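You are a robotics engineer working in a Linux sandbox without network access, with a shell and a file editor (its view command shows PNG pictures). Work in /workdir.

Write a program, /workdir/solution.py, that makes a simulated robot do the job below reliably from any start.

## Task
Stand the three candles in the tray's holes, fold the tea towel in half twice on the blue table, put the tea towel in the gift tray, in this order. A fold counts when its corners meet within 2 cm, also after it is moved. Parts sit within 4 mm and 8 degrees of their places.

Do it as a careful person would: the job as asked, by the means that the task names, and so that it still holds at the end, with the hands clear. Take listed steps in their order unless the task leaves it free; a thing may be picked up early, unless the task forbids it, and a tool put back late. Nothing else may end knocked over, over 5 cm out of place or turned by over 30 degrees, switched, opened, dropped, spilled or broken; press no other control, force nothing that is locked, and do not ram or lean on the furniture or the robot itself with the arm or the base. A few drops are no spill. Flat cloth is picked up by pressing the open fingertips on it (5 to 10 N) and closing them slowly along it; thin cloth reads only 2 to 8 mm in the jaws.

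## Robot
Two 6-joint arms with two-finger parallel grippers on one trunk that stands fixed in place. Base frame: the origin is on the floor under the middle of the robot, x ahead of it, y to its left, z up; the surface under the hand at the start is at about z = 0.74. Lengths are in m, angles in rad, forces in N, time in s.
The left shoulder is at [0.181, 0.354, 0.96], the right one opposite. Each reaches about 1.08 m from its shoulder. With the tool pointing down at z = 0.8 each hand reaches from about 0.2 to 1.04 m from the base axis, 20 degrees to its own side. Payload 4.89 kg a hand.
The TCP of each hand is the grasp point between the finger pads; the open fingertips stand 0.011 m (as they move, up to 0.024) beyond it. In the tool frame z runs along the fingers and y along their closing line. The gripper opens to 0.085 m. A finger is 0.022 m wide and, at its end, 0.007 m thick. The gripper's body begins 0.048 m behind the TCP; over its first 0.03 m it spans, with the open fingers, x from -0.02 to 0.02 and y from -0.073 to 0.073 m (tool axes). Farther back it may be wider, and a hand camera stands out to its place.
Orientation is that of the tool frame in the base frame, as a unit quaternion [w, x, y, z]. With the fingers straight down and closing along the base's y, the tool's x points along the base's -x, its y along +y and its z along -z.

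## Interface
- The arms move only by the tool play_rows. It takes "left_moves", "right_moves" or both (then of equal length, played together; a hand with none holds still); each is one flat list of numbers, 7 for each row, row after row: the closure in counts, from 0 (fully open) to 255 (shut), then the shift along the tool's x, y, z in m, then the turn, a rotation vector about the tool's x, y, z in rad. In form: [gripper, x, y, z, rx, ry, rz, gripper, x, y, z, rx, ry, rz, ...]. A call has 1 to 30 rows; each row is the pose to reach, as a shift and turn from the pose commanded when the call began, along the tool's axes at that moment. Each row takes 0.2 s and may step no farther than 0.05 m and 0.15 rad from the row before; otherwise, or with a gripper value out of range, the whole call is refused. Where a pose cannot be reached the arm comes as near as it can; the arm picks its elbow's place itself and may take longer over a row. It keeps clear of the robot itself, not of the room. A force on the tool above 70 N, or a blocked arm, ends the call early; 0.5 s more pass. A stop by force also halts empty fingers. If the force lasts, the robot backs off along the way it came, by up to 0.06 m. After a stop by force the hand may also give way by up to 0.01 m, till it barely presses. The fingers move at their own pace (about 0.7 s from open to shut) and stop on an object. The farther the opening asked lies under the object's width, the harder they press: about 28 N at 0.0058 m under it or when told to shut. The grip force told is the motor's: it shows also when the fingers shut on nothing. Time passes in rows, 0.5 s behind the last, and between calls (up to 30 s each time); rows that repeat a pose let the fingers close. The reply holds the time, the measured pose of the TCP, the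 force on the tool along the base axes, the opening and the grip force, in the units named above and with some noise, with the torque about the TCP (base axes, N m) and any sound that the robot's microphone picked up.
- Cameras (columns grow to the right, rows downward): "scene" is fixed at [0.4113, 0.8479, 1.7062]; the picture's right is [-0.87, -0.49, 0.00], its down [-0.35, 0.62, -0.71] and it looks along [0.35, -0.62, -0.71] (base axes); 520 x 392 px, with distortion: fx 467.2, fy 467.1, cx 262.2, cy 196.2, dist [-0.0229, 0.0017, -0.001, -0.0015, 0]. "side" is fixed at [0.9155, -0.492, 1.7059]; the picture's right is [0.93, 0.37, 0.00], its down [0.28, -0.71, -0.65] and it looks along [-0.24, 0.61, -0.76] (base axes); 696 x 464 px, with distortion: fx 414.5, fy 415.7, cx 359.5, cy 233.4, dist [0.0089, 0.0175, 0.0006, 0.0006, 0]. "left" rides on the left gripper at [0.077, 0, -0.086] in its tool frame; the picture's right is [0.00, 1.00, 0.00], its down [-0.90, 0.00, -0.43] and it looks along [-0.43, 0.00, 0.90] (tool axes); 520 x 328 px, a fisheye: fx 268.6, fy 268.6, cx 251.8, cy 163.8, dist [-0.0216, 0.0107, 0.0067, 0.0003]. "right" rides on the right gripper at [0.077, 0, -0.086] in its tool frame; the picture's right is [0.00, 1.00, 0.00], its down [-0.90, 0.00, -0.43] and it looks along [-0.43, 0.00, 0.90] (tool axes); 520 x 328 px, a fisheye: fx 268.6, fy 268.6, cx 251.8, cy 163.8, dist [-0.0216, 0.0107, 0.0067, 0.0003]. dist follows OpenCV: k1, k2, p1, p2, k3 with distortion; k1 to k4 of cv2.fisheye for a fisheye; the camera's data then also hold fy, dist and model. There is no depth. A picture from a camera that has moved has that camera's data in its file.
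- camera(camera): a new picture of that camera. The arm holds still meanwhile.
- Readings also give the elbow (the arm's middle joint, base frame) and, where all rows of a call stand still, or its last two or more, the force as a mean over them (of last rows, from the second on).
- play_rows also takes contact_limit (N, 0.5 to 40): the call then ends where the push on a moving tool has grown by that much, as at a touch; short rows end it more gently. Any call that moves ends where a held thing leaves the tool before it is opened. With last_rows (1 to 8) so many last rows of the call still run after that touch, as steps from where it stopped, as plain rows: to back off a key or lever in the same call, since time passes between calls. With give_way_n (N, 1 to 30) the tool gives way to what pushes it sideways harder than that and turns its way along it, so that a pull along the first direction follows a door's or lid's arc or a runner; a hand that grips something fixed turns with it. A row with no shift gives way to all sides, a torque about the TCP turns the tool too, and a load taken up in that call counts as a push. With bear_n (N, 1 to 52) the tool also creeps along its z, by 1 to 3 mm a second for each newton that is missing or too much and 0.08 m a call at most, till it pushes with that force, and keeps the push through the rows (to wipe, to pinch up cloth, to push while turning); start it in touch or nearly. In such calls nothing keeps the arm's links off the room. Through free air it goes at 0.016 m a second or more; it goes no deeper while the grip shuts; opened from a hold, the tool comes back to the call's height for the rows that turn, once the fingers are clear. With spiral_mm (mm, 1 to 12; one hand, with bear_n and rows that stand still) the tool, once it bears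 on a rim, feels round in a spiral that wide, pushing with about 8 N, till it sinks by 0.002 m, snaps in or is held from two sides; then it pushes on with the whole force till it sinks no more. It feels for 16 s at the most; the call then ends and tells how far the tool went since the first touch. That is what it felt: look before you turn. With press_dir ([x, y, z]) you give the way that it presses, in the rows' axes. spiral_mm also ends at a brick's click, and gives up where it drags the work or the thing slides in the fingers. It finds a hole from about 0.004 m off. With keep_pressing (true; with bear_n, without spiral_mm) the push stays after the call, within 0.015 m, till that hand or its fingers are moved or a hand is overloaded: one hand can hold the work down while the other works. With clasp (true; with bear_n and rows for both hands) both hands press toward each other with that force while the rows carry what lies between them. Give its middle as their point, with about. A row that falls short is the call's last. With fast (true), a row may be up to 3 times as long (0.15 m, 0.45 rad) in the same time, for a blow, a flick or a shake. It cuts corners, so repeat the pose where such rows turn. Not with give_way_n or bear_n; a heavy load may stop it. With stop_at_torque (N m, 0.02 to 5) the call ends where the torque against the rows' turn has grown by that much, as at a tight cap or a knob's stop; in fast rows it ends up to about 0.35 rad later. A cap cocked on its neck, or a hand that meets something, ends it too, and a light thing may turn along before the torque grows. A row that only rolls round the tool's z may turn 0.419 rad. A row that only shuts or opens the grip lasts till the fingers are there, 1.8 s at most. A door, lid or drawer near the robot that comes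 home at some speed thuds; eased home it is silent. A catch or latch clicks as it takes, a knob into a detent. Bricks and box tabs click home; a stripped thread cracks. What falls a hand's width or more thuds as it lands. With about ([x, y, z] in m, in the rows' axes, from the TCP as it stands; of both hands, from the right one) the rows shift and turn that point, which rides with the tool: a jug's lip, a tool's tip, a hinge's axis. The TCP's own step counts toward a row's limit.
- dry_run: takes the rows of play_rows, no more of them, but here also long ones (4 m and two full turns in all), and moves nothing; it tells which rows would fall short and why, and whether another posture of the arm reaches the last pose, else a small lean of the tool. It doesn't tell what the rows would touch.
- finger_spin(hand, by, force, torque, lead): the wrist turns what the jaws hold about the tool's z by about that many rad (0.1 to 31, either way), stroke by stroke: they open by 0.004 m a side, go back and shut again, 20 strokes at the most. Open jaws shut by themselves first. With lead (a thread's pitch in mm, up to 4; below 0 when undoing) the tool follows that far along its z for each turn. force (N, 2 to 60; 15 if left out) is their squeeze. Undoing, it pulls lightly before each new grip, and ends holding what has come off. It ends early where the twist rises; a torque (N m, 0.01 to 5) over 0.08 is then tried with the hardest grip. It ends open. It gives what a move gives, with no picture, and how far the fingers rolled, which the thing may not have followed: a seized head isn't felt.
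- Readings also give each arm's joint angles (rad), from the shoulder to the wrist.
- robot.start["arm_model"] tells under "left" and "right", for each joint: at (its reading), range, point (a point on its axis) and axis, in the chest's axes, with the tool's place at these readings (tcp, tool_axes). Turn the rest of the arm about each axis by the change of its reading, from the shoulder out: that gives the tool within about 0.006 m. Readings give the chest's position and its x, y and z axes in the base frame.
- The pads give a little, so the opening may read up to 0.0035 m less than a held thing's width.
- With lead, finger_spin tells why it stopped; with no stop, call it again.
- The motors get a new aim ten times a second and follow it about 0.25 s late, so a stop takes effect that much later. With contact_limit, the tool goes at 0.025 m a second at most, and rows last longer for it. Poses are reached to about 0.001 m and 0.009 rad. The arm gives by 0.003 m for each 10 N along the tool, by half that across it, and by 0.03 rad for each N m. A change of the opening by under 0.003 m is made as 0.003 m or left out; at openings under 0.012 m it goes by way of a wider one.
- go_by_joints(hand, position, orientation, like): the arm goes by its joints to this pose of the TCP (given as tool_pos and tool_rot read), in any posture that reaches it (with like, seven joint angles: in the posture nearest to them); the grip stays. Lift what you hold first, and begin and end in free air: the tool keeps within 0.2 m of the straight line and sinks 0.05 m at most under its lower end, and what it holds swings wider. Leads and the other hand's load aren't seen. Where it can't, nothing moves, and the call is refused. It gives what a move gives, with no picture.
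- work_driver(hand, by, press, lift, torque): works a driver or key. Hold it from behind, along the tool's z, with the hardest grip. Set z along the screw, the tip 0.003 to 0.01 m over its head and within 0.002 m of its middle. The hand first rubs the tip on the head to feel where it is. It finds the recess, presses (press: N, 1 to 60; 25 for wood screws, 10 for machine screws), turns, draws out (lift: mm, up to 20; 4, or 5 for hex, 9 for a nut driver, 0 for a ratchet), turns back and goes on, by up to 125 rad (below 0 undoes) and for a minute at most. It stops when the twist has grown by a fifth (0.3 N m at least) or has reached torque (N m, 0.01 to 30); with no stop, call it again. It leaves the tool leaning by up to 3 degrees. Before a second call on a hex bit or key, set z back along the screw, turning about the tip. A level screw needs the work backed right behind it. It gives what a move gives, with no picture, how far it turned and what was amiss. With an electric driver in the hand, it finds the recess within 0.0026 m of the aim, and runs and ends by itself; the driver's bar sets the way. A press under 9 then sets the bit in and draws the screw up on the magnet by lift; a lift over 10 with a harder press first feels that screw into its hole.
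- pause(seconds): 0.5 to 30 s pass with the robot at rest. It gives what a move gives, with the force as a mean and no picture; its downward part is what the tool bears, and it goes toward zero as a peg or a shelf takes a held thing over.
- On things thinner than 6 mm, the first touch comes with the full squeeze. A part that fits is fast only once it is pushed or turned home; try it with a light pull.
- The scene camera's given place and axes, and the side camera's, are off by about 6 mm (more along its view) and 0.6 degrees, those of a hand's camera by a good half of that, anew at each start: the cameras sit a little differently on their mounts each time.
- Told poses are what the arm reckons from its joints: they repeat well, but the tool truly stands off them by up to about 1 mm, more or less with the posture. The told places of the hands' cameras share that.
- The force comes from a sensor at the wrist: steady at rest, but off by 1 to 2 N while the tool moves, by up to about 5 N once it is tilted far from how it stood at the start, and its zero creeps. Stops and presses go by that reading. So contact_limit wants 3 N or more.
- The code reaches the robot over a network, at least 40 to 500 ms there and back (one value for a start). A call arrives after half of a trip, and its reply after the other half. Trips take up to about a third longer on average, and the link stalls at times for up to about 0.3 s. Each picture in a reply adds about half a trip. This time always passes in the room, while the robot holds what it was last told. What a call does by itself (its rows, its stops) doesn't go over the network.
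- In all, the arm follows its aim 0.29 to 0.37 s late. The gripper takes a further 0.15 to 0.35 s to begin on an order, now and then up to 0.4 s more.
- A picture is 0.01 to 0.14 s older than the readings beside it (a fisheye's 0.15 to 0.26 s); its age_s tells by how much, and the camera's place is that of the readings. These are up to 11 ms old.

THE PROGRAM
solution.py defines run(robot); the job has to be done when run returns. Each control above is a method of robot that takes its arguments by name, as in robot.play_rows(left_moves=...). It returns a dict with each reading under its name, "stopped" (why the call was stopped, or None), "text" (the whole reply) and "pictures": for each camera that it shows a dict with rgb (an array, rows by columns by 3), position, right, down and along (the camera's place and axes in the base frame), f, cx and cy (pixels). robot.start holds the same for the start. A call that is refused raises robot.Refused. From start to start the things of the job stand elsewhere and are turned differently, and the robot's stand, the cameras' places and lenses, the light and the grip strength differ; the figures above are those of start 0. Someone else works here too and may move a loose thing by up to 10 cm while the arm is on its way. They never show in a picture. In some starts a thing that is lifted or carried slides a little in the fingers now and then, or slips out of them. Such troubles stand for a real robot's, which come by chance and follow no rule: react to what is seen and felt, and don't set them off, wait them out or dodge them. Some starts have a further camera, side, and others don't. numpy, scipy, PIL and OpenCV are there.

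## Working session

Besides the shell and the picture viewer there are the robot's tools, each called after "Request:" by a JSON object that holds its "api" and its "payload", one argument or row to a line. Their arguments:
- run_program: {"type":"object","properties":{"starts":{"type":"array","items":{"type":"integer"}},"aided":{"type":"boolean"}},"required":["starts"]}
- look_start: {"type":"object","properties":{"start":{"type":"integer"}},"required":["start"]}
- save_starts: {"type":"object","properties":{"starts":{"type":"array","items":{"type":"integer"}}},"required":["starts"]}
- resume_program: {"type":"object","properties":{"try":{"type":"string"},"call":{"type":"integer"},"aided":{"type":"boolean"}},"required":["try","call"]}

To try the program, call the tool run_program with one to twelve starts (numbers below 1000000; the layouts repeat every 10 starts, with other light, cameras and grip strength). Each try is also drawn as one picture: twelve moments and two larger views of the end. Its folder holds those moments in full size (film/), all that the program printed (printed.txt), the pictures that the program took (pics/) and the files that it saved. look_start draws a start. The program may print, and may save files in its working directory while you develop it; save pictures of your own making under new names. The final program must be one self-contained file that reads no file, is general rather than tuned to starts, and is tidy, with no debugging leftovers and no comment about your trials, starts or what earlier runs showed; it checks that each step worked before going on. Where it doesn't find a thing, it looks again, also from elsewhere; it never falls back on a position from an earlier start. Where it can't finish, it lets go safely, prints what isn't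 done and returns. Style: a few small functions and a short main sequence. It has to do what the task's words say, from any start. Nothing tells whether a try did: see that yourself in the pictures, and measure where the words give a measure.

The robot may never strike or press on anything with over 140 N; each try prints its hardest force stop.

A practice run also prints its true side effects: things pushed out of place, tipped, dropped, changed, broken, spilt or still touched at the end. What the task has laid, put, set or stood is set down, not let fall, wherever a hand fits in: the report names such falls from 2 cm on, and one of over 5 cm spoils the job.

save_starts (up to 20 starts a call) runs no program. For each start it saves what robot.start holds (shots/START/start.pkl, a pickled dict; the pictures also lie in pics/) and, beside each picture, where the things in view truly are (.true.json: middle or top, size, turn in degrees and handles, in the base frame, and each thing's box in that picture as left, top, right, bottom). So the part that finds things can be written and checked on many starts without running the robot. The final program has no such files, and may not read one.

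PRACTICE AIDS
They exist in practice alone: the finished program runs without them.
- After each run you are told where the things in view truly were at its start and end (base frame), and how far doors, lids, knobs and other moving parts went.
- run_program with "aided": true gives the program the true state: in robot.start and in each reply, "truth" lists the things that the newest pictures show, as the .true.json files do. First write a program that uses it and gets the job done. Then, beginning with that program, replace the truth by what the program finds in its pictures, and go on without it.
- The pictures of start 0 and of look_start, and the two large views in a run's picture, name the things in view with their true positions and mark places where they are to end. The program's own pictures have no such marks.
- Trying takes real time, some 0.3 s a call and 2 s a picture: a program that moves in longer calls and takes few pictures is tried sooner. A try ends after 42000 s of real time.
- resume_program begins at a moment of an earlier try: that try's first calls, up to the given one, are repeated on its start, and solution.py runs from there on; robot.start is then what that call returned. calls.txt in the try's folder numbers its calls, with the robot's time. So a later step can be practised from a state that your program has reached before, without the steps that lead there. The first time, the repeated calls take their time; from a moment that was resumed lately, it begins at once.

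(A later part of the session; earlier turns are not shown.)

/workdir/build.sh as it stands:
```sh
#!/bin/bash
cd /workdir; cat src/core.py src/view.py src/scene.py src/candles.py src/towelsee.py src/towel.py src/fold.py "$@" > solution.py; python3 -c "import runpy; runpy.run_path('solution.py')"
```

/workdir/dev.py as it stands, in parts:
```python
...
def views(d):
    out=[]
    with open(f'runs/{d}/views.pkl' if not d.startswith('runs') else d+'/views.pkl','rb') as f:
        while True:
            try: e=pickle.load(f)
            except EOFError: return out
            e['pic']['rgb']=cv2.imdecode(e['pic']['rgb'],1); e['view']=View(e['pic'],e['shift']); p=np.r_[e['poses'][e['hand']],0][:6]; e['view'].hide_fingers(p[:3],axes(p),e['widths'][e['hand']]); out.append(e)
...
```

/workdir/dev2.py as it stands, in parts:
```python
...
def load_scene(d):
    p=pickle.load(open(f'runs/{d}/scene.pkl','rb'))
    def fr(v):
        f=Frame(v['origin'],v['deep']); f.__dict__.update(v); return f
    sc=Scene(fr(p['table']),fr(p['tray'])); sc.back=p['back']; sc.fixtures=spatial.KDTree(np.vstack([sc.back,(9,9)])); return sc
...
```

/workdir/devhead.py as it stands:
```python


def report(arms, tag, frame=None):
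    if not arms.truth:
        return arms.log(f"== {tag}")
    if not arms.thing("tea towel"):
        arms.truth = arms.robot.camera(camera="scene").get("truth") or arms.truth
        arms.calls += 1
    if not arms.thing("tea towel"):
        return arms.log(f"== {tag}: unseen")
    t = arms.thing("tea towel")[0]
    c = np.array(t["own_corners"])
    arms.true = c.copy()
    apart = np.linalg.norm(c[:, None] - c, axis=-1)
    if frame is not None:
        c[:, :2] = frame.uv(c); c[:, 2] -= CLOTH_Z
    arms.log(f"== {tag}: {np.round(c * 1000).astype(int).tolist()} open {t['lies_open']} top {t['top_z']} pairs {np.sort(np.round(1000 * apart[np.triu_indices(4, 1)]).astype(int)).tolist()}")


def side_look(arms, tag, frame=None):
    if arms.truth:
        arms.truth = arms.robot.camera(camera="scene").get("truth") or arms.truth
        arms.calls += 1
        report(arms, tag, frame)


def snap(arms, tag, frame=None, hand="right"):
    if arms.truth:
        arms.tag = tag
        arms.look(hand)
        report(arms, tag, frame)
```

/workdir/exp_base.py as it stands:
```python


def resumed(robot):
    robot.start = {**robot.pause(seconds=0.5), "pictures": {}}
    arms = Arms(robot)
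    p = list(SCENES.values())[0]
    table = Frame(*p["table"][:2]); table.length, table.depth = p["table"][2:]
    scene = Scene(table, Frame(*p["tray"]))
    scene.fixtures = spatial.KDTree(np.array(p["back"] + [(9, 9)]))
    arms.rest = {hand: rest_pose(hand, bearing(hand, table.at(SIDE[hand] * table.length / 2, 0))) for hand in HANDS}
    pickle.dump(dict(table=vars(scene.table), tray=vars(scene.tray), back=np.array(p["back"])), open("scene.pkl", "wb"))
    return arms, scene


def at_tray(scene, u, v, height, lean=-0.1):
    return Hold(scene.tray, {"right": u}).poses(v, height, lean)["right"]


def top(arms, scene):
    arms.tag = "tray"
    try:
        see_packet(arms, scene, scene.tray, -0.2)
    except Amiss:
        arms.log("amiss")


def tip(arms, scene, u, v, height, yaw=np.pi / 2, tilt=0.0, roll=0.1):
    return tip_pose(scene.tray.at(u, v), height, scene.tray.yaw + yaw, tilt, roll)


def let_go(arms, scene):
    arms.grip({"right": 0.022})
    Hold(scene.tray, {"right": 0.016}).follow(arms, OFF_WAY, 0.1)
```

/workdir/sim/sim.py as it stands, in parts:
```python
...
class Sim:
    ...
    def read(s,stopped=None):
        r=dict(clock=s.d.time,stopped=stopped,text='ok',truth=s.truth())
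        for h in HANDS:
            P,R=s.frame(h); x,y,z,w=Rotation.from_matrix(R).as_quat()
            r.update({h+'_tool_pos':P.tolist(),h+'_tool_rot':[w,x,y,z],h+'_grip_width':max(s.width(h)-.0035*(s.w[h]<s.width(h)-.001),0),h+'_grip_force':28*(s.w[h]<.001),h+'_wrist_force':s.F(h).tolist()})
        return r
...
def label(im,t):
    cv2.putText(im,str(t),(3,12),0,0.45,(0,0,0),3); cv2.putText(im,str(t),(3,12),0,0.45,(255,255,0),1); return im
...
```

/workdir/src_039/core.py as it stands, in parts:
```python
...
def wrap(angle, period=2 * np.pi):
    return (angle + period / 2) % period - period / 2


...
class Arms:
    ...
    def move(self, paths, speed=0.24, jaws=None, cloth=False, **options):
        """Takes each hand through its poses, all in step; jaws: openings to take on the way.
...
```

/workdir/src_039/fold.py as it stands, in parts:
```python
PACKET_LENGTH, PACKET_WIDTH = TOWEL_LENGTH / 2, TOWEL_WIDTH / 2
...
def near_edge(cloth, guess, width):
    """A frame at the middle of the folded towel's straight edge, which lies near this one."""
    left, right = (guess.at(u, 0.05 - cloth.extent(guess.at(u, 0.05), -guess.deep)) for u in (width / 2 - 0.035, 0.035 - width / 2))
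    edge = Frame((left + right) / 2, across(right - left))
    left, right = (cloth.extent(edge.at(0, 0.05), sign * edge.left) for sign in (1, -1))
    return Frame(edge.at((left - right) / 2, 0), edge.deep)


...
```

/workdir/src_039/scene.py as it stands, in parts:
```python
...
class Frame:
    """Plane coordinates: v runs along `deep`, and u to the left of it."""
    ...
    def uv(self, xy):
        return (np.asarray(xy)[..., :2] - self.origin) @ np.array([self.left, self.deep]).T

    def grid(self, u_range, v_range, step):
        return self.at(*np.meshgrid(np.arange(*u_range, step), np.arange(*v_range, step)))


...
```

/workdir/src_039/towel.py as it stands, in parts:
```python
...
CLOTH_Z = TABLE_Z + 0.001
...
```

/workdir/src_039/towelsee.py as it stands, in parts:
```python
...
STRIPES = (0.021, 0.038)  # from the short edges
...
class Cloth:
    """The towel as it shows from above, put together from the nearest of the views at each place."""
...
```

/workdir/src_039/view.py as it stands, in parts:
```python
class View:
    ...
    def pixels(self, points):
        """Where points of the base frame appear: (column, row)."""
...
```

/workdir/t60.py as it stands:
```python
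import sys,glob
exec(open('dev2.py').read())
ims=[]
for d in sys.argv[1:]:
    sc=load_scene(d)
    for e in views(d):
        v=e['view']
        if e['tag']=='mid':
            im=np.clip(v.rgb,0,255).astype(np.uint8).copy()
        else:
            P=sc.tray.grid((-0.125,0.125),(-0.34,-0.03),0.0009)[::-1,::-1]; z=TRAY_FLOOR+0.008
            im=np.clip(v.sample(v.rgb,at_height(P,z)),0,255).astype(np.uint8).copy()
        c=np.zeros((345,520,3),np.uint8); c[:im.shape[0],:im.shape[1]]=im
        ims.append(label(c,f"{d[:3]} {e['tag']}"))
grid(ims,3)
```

View /workdir/pics/m.png

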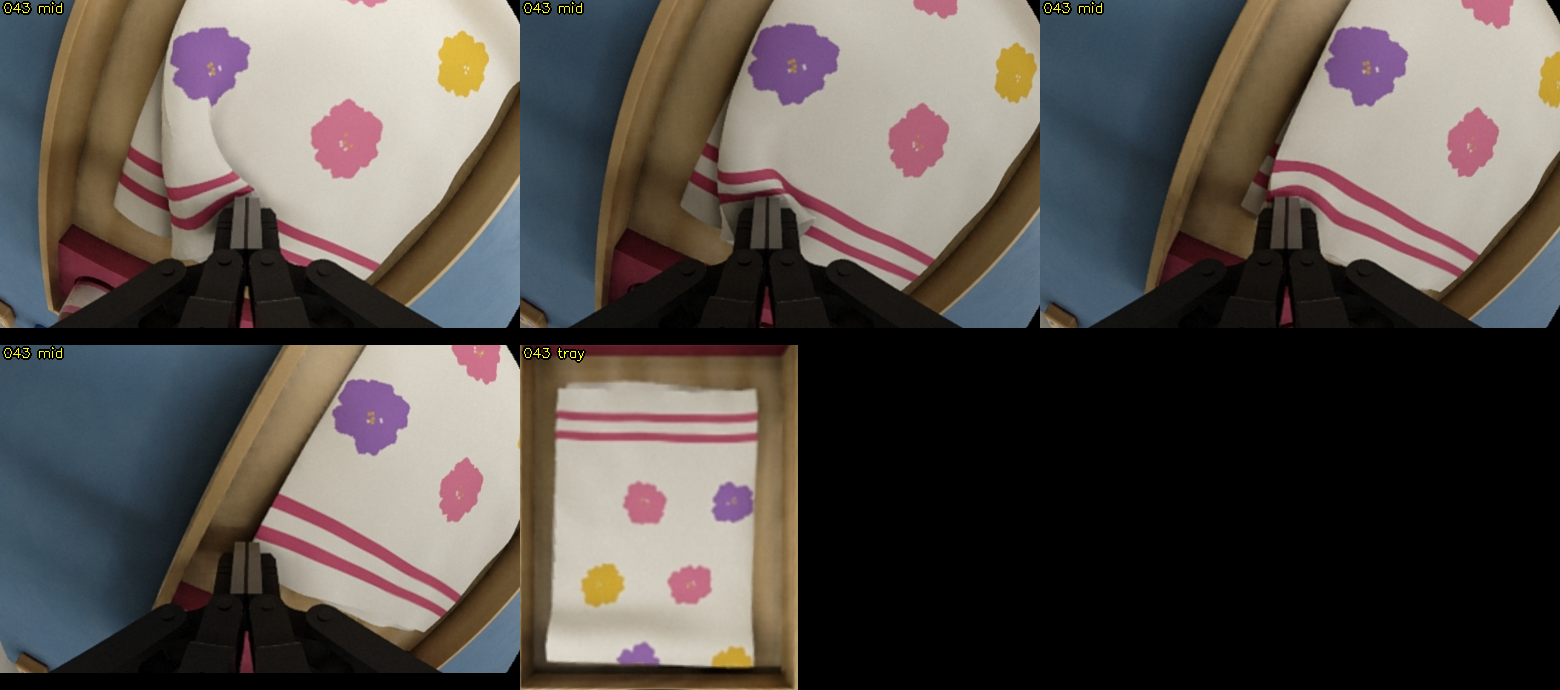

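```bash
cd /workdir && cat > exp_r18.py <<'EOF'


def run(robot):
    arms, scene = resumed(robot)
    let_go(arms, scene)
    yaw = np.radians(28)
    at = lambda u, v, h: tip(arms, scene, u, v, h, yaw, 0, 0)
    H = 0.023
    arms.move({"right": [at(0.065, -0.172, 0.08), at(0.065, -0.172, 0.05)]}, jaws={"right": 0})
    arms.move({"right": [at(0.065, -0.172, H), at(-0.075, -0.098, H), at(-0.075, -0.098, 0.07)]}, 0.15)
    top(arms, scene)
EOF
./build.sh scenes.py devhead.py exp_base.py exp_r18.py
cat > t61.py <<'EOF'
import sys,glob
exec(open('dev2.py').read()); exec(open('src/towel.py').read()); exec(open('src/fold.py').read())
def prof(packet, hem):
    def red(offsets):
        return [packet.at(packet.red, hem.at(u, off + v[:, None])) for off in offsets]
    u, v = np.arange(-0.072, 0.073, 0.004), np.arange(-0.01, 0.025, 0.001)
    return (np.min(red(STRIPES), axis=0) - np.max(red((0.012, 0.0295, 0.047)), axis=0)).max(axis=0)
for d in sorted(x[5:] for p in sys.argv[1:] for x in glob.glob(f'runs/{p}_*')):
    sc=load_scene(d)
    for e in [e for e in views(d) if e['tag']=='tray']:
        c=Cloth(sc,[e['view']])
        hem=near_edge(c,Frame(sc.tray.at(0,-0.06),-sc.tray.deep),PACKET_WIDTH)
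        p=prof(c,hem)
        print(d, np.round(1000*sc.tray.uv(hem.origin)).astype(int), f"{np.degrees(wrap(hem.yaw-sc.tray.yaw+np.pi)):5.1f}", ''.join(str(int(np.clip(x*10,0,9))) for x in p))
EOF
python3 t61.py 039 040 041 042 043
```

```text
039_start180 [ -2 -59]  -8.5 9999999999999980000000000007999999999
039_start181 [  6 -64]  14.7 9998899400000000000007200004777888870
039_start182 [ -4 -61]  -8.5 9999999999999993000000000007899999999
039_start184 [  5 -63]   0.8 9999999999999999999999999999999999999
039_start184 [  4 -61]  -3.2 9999999999999999999999999999999999999
039_start185 [ -1 -61]  -3.2 9999999999999950000000000089999999999
039_start186 [  4 -63]   7.2 9999999998200000000000089999999999999
039_start186 [  4 -60]   7.5 9999999999998400000000000799999999988
039_start187 [  3 -56]   3.2 9998899999999999999999999999999999999
039_start187 [  6 -63]   7.5 9999999999998500000000000000899999999
039_start188 [  0 -60]  -5.3 9999999999999995000000000003899999999
039_start189 [  2 -66]  -5.3 9999999999999993000000000047989999999
039_start189 [ -1 -58]  -5.3 9999999999999990000000000078899999999
039_start191 [  4 -58]   6.4 9988899999999999999999960101159999999
039_start201 [  5 -57]   5.3 9999999999984000000000004999999999999
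040_start189 [-12 -71]   0.0 9995000000000000589999999999999999999
041_start189 [ 12 -53]   5.3 9999999999999999940000000003007999999
042_start189 [  0 -69]  -6.1 9999999999999999982000000000000679899
043_start189 [  0 -66]  -3.2 9999999999999999999999999999999999999
```

Request:
{"api": "resume_program", "payload": {
  "try": "039_start189",
  "call": 170,
  "aided": true
}}

```text
start 189: the program ran to its end; ended at 370 s after 7 calls; force stops 0; side effects: none; picture: runs/044_start189/film.png
truly, at the start (base frame, m): amber candle middle [0.64, 0.277, 0.775], turned 176.0 degrees; amber candle middle [1.047, 0.446, 0.775], turned -91.0 degrees; amber candle middle [0.898, 0.38, 0.775], turned 147.0 degrees; tea towel middle [0.75, 0.089, 0.763], its own corners [[0.891, 0.159, 0.741], [0.775, 0.043, 0.741], [0.642, 0.102, 0.741], [0.65, 0.223, 0.741]], 27% lying open; blue table top [0.93, 0.07, 0.74], turned -90.0 degrees; gift tray top [0.775, -0.265, 0.745], turned -90.0 degrees
truly, at the end (base frame, m): amber candle middle [0.962, -0.339, 0.78], turned 131.0 degrees; amber candle middle [0.962, -0.191, 0.78], turned -136.0 degrees; amber candle middle [0.962, -0.265, 0.78], turned 101.0 degrees; tea towel middle [0.768, -0.257, 0.749], its own corners [[0.888, -0.175, 0.752], [0.884, -0.174, 0.746], [0.884, -0.175, 0.748], [0.895, -0.183, 0.746]], 26% lying open; blue table top [0.93, 0.07, 0.74], turned -90.0 degrees; gift tray top [0.776, -0.264, 0.745], turned -90.0 degrees; gift tray middle [0.816, -0.264, 0.76], turned -90.0 degrees
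```

```bash
cd /workdir && cat runs/044_start189/log.txt && sed -i 's/H = 0.023/H = 0.017/; s/-0.172/-0.145/g; s/-0.098/-0.075/g' exp_r18.py && ./build.sh scenes.py devhead.py exp_base.py exp_r18.py
```

```text
#6 [51s clk 370.3] == tray: [[92, -67, 11], [93, -71, 5], [92, -71, 7], [84, -60, 5]] open 0.26 top 0.771 pairs [2, 6, 7, 12, 14, 14]
#6 [51s clk 370.3] PACKET box 258 x 190 fill 0.941 middle [   7. -191.]
```

Request:
{"api": "resume_program", "payload": {
  "try": "039_start189",
  "call": 170,
  "aided": true
}}

```text
start 189: the program ran to its end; ended at 370 s after 7 calls; force stops 0; side effects: none; picture: runs/045_start189/film.png
truly, at the start (base frame, m): amber candle middle [0.64, 0.277, 0.775], turned 176.0 degrees; amber candle middle [1.047, 0.446, 0.775], turned -91.0 degrees; amber candle middle [0.898, 0.38, 0.775], turned 147.0 degrees; tea towel middle [0.75, 0.089, 0.763], its own corners [[0.891, 0.159, 0.741], [0.775, 0.043, 0.741], [0.642, 0.102, 0.741], [0.65, 0.223, 0.741]], 27% lying open; blue table top [0.93, 0.07, 0.74], turned -90.0 degrees; gift tray top [0.775, -0.265, 0.745], turned -90.0 degrees
truly, at the end (base frame, m): amber candle middle [0.962, -0.339, 0.78], turned 131.0 degrees; amber candle middle [0.962, -0.191, 0.78], turned -136.0 degrees; amber candle middle [0.962, -0.265, 0.78], turned 101.0 degrees; tea towel middle [0.767, -0.257, 0.749], its own corners [[0.888, -0.175, 0.752], [0.884, -0.174, 0.746], [0.884, -0.175, 0.748], [0.895, -0.183, 0.746]], 26% lying open; blue table top [0.93, 0.07, 0.74], turned -90.0 degrees; gift tray top [0.776, -0.264, 0.745], turned -90.0 degrees; gift tray middle [0.816, -0.264, 0.76], turned -90.0 degrees
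```

```bash
cd /workdir && cat runs/045_start189/log.txt && python3 t60.py 044_start189 045_start189
```

```text
#6 [67s clk 370.2] == tray: [[92, -67, 11], [93, -71, 5], [92, -71, 7], [84, -60, 5]] open 0.26 top 0.771 pairs [2, 6, 7, 12, 14, 14]
#6 [67s clk 370.2] PACKET box 259 x 190 fill 0.939 middle [   4. -193.]
```

View /workdir/pics/m.png

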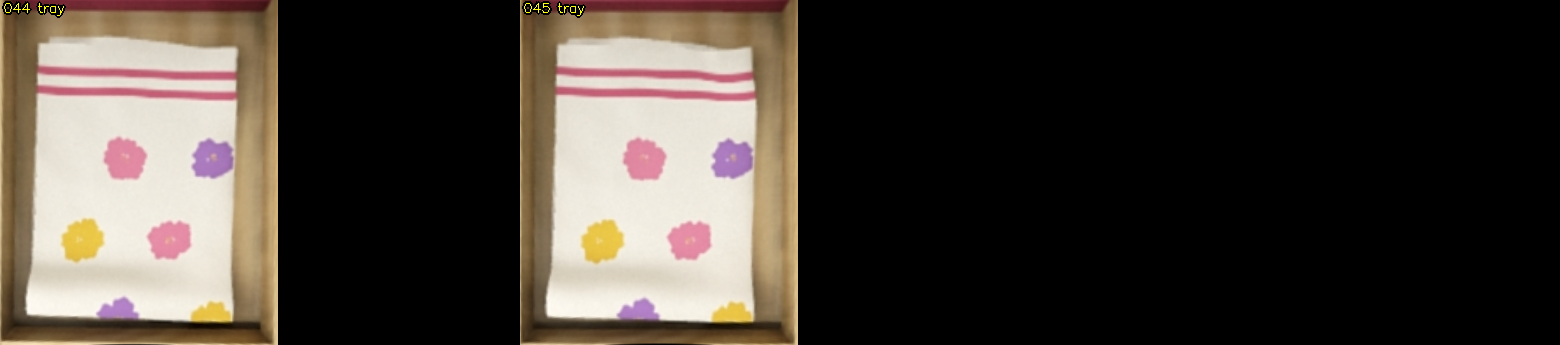

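```bash
cd /workdir && for d in runs/039_*; do echo $d; grep -E "!FOLD|== (strip|packet|tray)|STRIP|PACKET|AMISS" $d/log.txt | grep -v "fold.py" | sed -E 's/^#[0-9]+ \[[0-9]+s //; s/open [0-9.]+ //' | cut -c1-150; done
```

```text
runs/039_start180
clk 312.8] !FOLD anchor left
clk 362.1] == strip: [[246, 5, 1], [-237, 4, 9], [-245, 0, 0], [243, 0, 0]] top 0.757 pairs [6, 13, 480, 483, 488, 491]
clk 362.1] STRIP depths [178, 181, 182, 176, 178, 176] length 0.494
clk 426.1] == packet: [[88, 1, 7], [79, 17, 15], [83, 10, 13], [84, 4, 15]] top 0.76 pairs [6, 8, 9, 11, 14, 19]
clk 426.1] PACKET box 263 x 186 fill 0.965 middle [  2. 127.]
clk 472.2] == tray: [[84, -58, 15], [77, -58, 5], [80, -55, 6], [79, -53, 7]] top 0.786 pairs [2, 4, 6, 10, 11, 12]
clk 472.2] PACKET box 253 x 182 fill 0.948 middle [  11. -183.]
clk 474.2] AMISS 
runs/039_start181
clk 484.2] !FOLD anchor right
clk 550.9] == strip: [[-239, 0, 1], [246, -5, 6], [242, -6, 6], [-240, -1, 2]] top 0.757 pairs [2, 4, 481, 482, 485, 486]
clk 550.9] STRIP depths [176, 176, 175, 178, 175, 173] length 0.494
clk 635.5] == packet: [[-66, -16, 3], [-90, 16, 6], [-89, 20, 8], [-88, -1, 9]] top 0.764 pairs [4, 17, 21, 27, 40, 42]
clk 635.5] PACKET box 256 x 185 fill 0.979 middle [  3. 121.]
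clk 690.7] == tray: [[-65, -52, 7], [-92, -77, 10], [-91, -77, 8], [-15, -130, 9]] top 0.777 pairs [2, 36, 37, 92, 93, 94]
clk 690.7] PACKET box 266 x 186 fill 0.905 middle [  -6. -184.]
clk 693.2] AMISS 
runs/039_start182
clk 422.4] !FOLD anchor left
clk 478.4] == strip: [[-249, 1, 5], [239, 1, 12], [235, 12, 21], [-225, 5, 22]] top 0.763 pairs [15, 30, 460, 464, 484, 488]
clk 478.4] STRIP depths [178, 180, 179, 181, 178, 178] length 0.492
clk 549.4] == packet: [[89, 13, 11], [77, -2, 1], [88, 1, 0], [83, 39, 24]] top 0.765 pairs [12, 16, 22, 29, 45, 47]
clk 549.4] PACKET box 260 x 187 fill 0.969 middle [ -3. 127.]
clk 600.3] == tray: [[87, -69, 13], [72, -55, 19], [81, -69, 26], [87, -71, 5]] top 0.781 pairs [8, 14, 18, 21, 22, 26]
clk 600.3] PACKET box 262 x 184 fill 0.902 middle [   4. -181.]
clk 603.2] AMISS 
runs/039_start183
clk 459.9] !FOLD anchor left
clk 500.7] == strip: [[247, 0, 0], [-243, -2, 0], [-244, -6, 3], [245, 0, 2]] top 0.75 pairs [3, 5, 488, 489, 490, 491]
clk 500.7] STRIP depths [175, 178, 180, 180, 179, 179] length 0.492
clk 562.1] == packet: [[75, -17, 1], [81, 9, 4], [83, 12, 6], [89, -2, 0]] top 0.763 pairs [4, 14, 16, 21, 27, 30]
clk 562.1] PACKET box 271 x 185 fill 0.960 middle [ -0. 118.]
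clk 590.5] AMISS put_in_tray:1694
runs/039_start184
clk 196.5] !FOLD anchor left
clk 243.2] == strip: [[244, 1, 0], [-243, -1, 2], [-243, 1, 3], [242, 2, 3]] top 0.755 pairs [2, 4, 484, 485, 486, 487]
clk 243.2] STRIP depths [180, 180, 183, 178, 177, 176] length 0.498
clk 308.1] == packet: [[83, -3, 4], [79, 9, 5], [79, 15, 6], [74, 2, 0]] top 0.776 pairs [6, 10, 11, 12, 15, 18]
clk 308.1] PACKET box 267 x 185 fill 0.952 middle [ -8. 127.]
clk 354.7] == tray: [[88, -66, 8], [85, -72, 7], [84, -73, 5], [79, -71, 15]] top 0.776 pairs [2, 7, 9, 10, 11, 12]
clk 354.7] PACKET box 260 x 184 fill 0.943 middle [   4. -192.]
clk 357.2] AMISS 
clk 490.6] !FOLD anchor left
clk 506.0] AMISS take_edge:1541 < fold_lengthwise:1635
clk 542.4] !FOLD anchor left
clk 603.1] == strip: [[-251, -4, 17], [222, 20, 14], [238, -2, 0], [-247, 5, 11]] top 0.758 pairs [12, 31, 469, 474, 485, 490]
clk 603.1] STRIP depths [178, 178, 179, 178, 179, 179] length 0.497
clk 666.7] == packet: [[88, 7, 10], [87, 5, 0], [88, 0, 2], [85, 9, 8]] top 0.779 pairs [4, 5, 9, 10, 11, 11]
clk 666.7] PACKET box 271 x 182 fill 0.954 middle [ -3. 130.]
clk 714.7] == tray: [[87, -56, 5], [78, -78, 29], [88, -59, 8], [86, -60, 7]] top 0.79 pairs [2, 4, 5, 30, 30, 34]
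clk 714.7] PACKET box 250 x 182 fill 0.939 middle [   7. -184.]
clk 717.0] AMISS 
runs/039_start185
clk 203.5] !FOLD anchor left
clk 261.1] == strip: [[245, -1, 3], [-243, 2, 0], [-246, 0, 2], [239, -1, 5]] top 0.754 pairs [4, 6, 482, 485, 488, 491]
clk 261.1] STRIP depths [179, 179, 180, 176, 177, 176] length 0.496
clk 329.8] == packet: [[69, -19, 3], [85, 16, 5], [85, 16, 6], [86, -3, 1]] top 0.76 pairs [1, 19, 20, 23, 39, 39]
clk 329.8] PACKET box 278 x 186 fill 0.955 middle [  2. 121.]
clk 329.8] AMISS see_packet:1649 < fold_across:1663
clk 490.0] !FOLD anchor left
clk 545.5] == strip: [[-248, 0, 5], [238, -2, 0], [244, 5, 2], [-244, 2, 6]] top 0.756 pairs [5, 10, 482, 486, 487, 491]
clk 545.5] STRIP depths [178, 177, 178, 180, 177, 177] length 0.498
clk 613.3] == packet: [[85, 6, 8], [82, -1, 5], [86, 1, 0], [83, 10, 10]] top 0.789 pairs [5, 7, 8, 9, 12, 14]
clk 613.3] PACKET box 260 x 184 fill 0.966 middle [  1. 126.]
clk 662.6] == tray: [[86, -62, 6], [82, -60, 9], [84, -68, 16], [84, -62, 5]] top 0.788 pairs [2, 5, 5, 11, 12, 13]
clk 662.6] PACKET box 244 x 192 fill 0.894 middle [   8. -182.]
clk 665.0] AMISS 
runs/039_start186
clk 255.3] !FOLD anchor right
clk 296.5] == strip: [[225, -64, 12], [-238, 6, 2], [-237, 5, 1], [249, -31, 0]] top 0.758 pairs [2, 42, 468, 469, 488, 489]
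clk 296.5] STRIP depths [177, 180, 185, 186, 192, 195] length 0.490
clk 308.6] AMISS check_strip:1627 < fold_lengthwise:1637
clk 328.0] !FOLD anchor right
clk 369.1] == strip: [[247, -2, 0], [-244, -1, 0], [-245, 0, 1], [242, -2, 2]] top 0.753 pairs [2, 5, 485, 486, 490, 491]
clk 369.1] STRIP depths [180, 179, 180, 180, 177, 176] length 0.494
clk 430.2] == packet: [[-85, 4, 4], [-88, 0, 2], [-88, -1, 0], [-84, 12, 5]] top 0.759 pairs [2, 5, 8, 8, 13, 15]
clk 430.2] PACKET box 256 x 184 fill 0.971 middle [ -4. 125.]
clk 477.1] == tray: [[-82, -57, 6], [-83, -57, 8], [-85, -62, 11], [-81, -62, 5]] top 0.78 pairs [2, 5, 6, 6, 7, 8]
clk 477.1] PACKET box 254 x 186 fill 0.933 middle [ -10. -188.]
clk 479.1] AMISS 
clk 681.6] !FOLD anchor right
clk 723.4] == strip: [[240, 6, 10], [-242, 5, 4], [-241, -1, 3], [246, -1, 2]] top 0.756 pairs [6, 12, 481, 482, 487, 488]
clk 723.4] STRIP depths [178, 179, 178, 180, 179, 176] length 0.492
clk 784.6] == packet: [[-81, 15, 11], [-72, -2, 1], [-86, -2, 0], [-87, 7, 5]] top 0.769 pairs [10, 12, 14, 18, 21, 22]
clk 784.6] PACKET box 260 x 186 fill 0.967 middle [  2. 122.]
clk 829.7] == tray: [[-81, -61, 5], [-62, -61, 10], [-84, -54, 11], [-86, -58, 7]] top 0.781 pairs [6, 6, 10, 20, 23, 24]
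clk 829.7] PACKET box 252 x 188 fill 0.927 middle [  -5. -185.]
clk 831.6] AMISS 
runs/039_start187
clk 201.6] !FOLD anchor right
clk 241.5] == strip: [[246, 5, 2], [-245, -3, 2], [-242, -2, 0], [245, 0, 0]] top 0.751 pairs [4, 5, 487, 488, 490, 491]
clk 241.5] STRIP depths [178, 180, 180, 180, 178, 176] length 0.496
clk 300.8] == packet: [[-83, 10, 7], [-91, 3, 1], [-87, 0, 2], [-85, 7, 5]] top 0.76 pairs [4, 5, 8, 8, 12, 12]
clk 300.8] PACKET box 260 x 186 fill 0.973 middle [ -3. 126.]
clk 345.4] == tray: [[-80, -58, 5], [-87, -63, 11], [-84, -55, 12], [-83, -58, 8]] top 0.771 pairs [4, 5, 7, 9, 9, 10]
clk 345.4] PACKET box 254 x 188 fill 0.927 middle [  -9. -181.]
clk 347.3] AMISS 
clk 649.9] !FOLD anchor right
clk 691.6] == strip: [[-250, 2, 14], [240, -1, 8], [242, -3, 0], [-241, -5, 12]] top 0.757 pairs [8, 12, 481, 483, 490, 492]
clk 691.6] STRIP depths [178, 178, 179, 175, 177, 175] length 0.500
clk 751.7] == packet: [[-93, 0, 0], [-84, 10, 18], [-85, 0, 13], [-86, -2, 1]] top 0.769 pairs [8, 11, 12, 15, 21, 22]
clk 751.7] PACKET box 263 x 184 fill 0.962 middle [ -0. 127.]
clk 796.7] == tray: [[-87, -61, 16], [-82, -58, 5], [-83, -55, 12], [-84, -57, 18]] top 0.78 pairs [5, 6, 8, 8, 12, 13]
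clk 796.7] PACKET box 256 x 186 fill 0.924 middle [  -5. -187.]
clk 798.5] AMISS 
runs/039_start188
clk 435.9] !FOLD anchor left
clk 487.5] == strip: [[246, 3, 0], [-228, 10, 12], [-246, -1, 0], [239, -1, 0]] top 0.755 pairs [8, 24, 467, 474, 485, 492]
clk 487.5] STRIP depths [178, 180, 180, 176, 175, 174] length 0.498
clk 553.0] == packet: [[93, 0, 2], [76, 24, 16], [84, 7, 9], [85, 1, 10]] top 0.759 pairs [6, 11, 14, 20, 26, 33]
clk 553.0] PACKET box 262 x 188 fill 0.952 middle [ -1. 126.]
clk 602.5] == tray: [[86, -59, 19], [73, -68, 5], [84, -57, 17], [82, -55, 18]] top 0.778 pairs [3, 3, 6, 20, 20, 21]
clk 602.5] PACKET box 254 x 188 fill 0.925 middle [   5. -184.]
clk 604.6] AMISS 
runs/039_start189
clk 211.0] !FOLD anchor left
clk 254.8] == strip: [[247, -2, 1], [-244, 0, 1], [-244, 1, 0], [246, -1, 0]] top 0.751 pairs [1, 2, 490, 490, 491, 491]
clk 254.8] STRIP depths [176, 178, 178, 180, 178, 178] length 0.493
clk 314.8] == packet: [[89, -1, 0], [88, 15, 5], [87, 9, 3], [81, -4, 7]] top 0.762 pairs [6, 11, 11, 15, 17, 20]
clk 314.8] PACKET box 261 x 186 fill 0.970 middle [  4. 126.]
clk 365.5] == tray: [[89, -69, 10], [89, -73, 5], [89, -73, 7], [80, -62, 5]] top 0.78 pairs [2, 5, 6, 12, 14, 14]
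clk 365.5] PACKET box 256 x 186 fill 0.917 middle [   6. -190.]
clk 367.2] AMISS 
clk 617.9] !FOLD anchor left
clk 665.7] == strip: [[-245, 0, 1], [245, -2, 0], [242, -1, 6], [-228, 13, 15]] top 0.756 pairs [7, 26, 470, 473, 487, 490]
clk 665.7] STRIP depths [178, 179, 180, 182, 179, 178] length 0.490
clk 730.8] == packet: [[87, 9, 7], [86, -1, 6], [89, 3, 0], [77, 23, 18]] top 0.759 pairs [8, 10, 10, 20, 29, 30]
clk 730.8] PACKET box 256 x 184 fill 0.976 middle [  1. 127.]
clk 778.3] == tray: [[86, -58, 6], [83, -55, 7], [87, -64, 12], [82, -61, 5]] top 0.781 pairs [4, 5, 6, 9, 9, 11]
clk 778.3] PACKET box 254 x 186 fill 0.917 middle [   7. -185.]
clk 780.0] AMISS 
runs/039_start191
clk 198.1] !FOLD anchor right
clk 252.6] == strip: [[243, 1, 8], [-233, -6, 7], [-245, 1, 0], [245, 2, 6]] top 0.758 pairs [3, 16, 476, 478, 488, 490]
clk 252.6] STRIP depths [182, 183, 181, 184, 181, 178] length 0.496
clk 324.5] == packet: [[-82, 7, 6], [-88, 22, 0], [-84, 0, 0], [-84, 7, 5]] top 0.769 pairs [3, 9, 10, 16, 17, 22]
clk 324.5] PACKET box 258 x 190 fill 0.952 middle [  0. 127.]
clk 372.3] == tray: [[-81, -60, 5], [-26, -143, 9], [-83, -55, 13], [-82, -57, 5]] top 0.776 pairs [3, 8, 10, 100, 103, 105]
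clk 372.3] PACKET box 258 x 189 fill 0.943 middle [  -9. -186.]
clk 374.2] AMISS 
runs/039_start201
clk 304.0] !FOLD anchor right
clk 363.7] AMISS lay_half:1570 < fold_lengthwise:1636
clk 385.5] !FOLD anchor right
clk 448.7] == strip: [[247, 0, 0], [-242, -2, 0], [-247, 1, 1], [225, 9, 1]] top 0.756 pairs [6, 24, 468, 472, 489, 494]
clk 448.7] STRIP depths [178, 178, 180, 178, 178, 176] length 0.498
clk 522.1] == packet: [[-83, 5, 3], [-84, -2, 0], [-90, 7, 0], [-79, 15, 5]] top 0.764 pairs [7, 7, 10, 11, 14, 18]
clk 522.1] PACKET box 256 x 186 fill 0.961 middle [ -2. 122.]
clk 570.6] == tray: [[-84, -56, 9], [-83, -54, 11], [-89, -67, 10], [-79, -62, 7]] top 0.779 pairs [3, 7, 9, 11, 12, 14]
clk 570.6] PACKET box 255 x 185 fill 0.935 middle [  -2. -187.]
clk 572.6] AMISS 
```

```bash
cd /workdir && cat > t62.py <<'EOF'
import sys,glob
exec(open('dev2.py').read())
# crops round the true corners in the views with this tag
ims=[]
for d in sys.argv[2:]:
    d,_,k=d.partition(':')
    es=[e for e in views(d) if re.fullmatch(sys.argv[1],e['tag'])]
    for e in es:
        t=[x for x in e['truth'] or [] if x['name']=='tea towel']; v=e['view']
        if not t: continue
        tc=np.array(t[0]['own_corners'])
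        near=tc[np.linalg.norm(tc-v.position,axis=1).argmin()]
        x,y=v.pixels(near[None])[0]
        im=cv2.getRectSubPix(np.clip(v.rgb,0,255).astype(np.uint8),(110,90),(float(x),float(y)))
        im=cv2.resize(im,None,fx=2,fy=2,interpolation=cv2.INTER_CUBIC)
        zs=[int(1000*(c[2]-CLOTH_Z)) for c in tc if np.linalg.norm(c-near)<0.06]
        ims.append(label(im,f"{d[9:]} {e['call']} {e['tag']} {zs}"))
grid(ims,8)
EOF
python3 t62.py 'over|strip|packet' 039_start182 039_start188 039_start201 039_start189
```

```text
Traceback (most recent call last):
  File "/workdir/t62.py", line 16, in <module>
    zs=[int(1000*(c[2]-CLOTH_Z)) for c in tc if np.linalg.norm(c-near)<0.06]
                       ^^^^^^^
NameError: name 'CLOTH_Z' is not defined
```

View /workdir/pics/m.png

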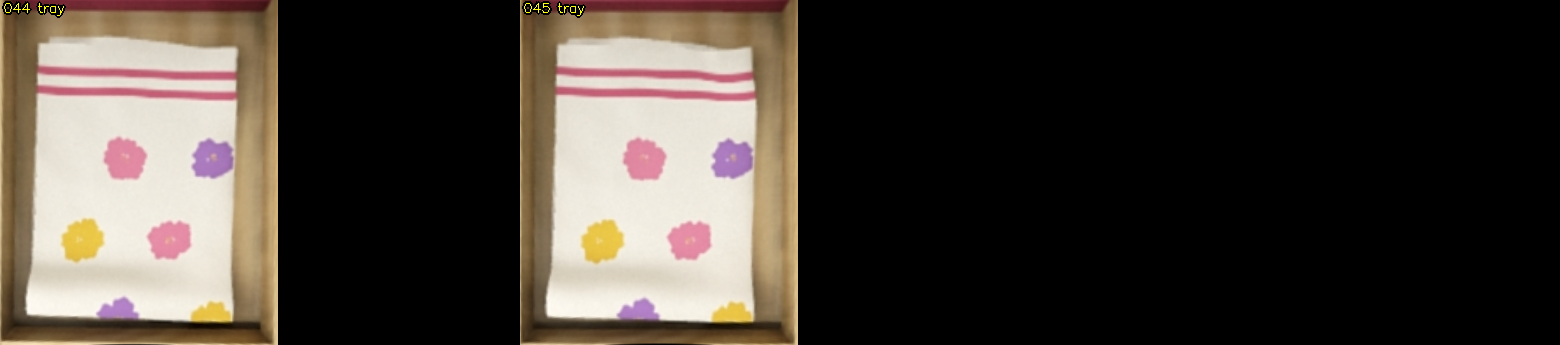

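```bash
cd /workdir && sed -i 's/CLOTH_Z/0.741/' t62.py && python3 t62.py 'over|strip|packet' 039_start182 039_start188 039_start201 039_start189
```

```text
(no output)
```

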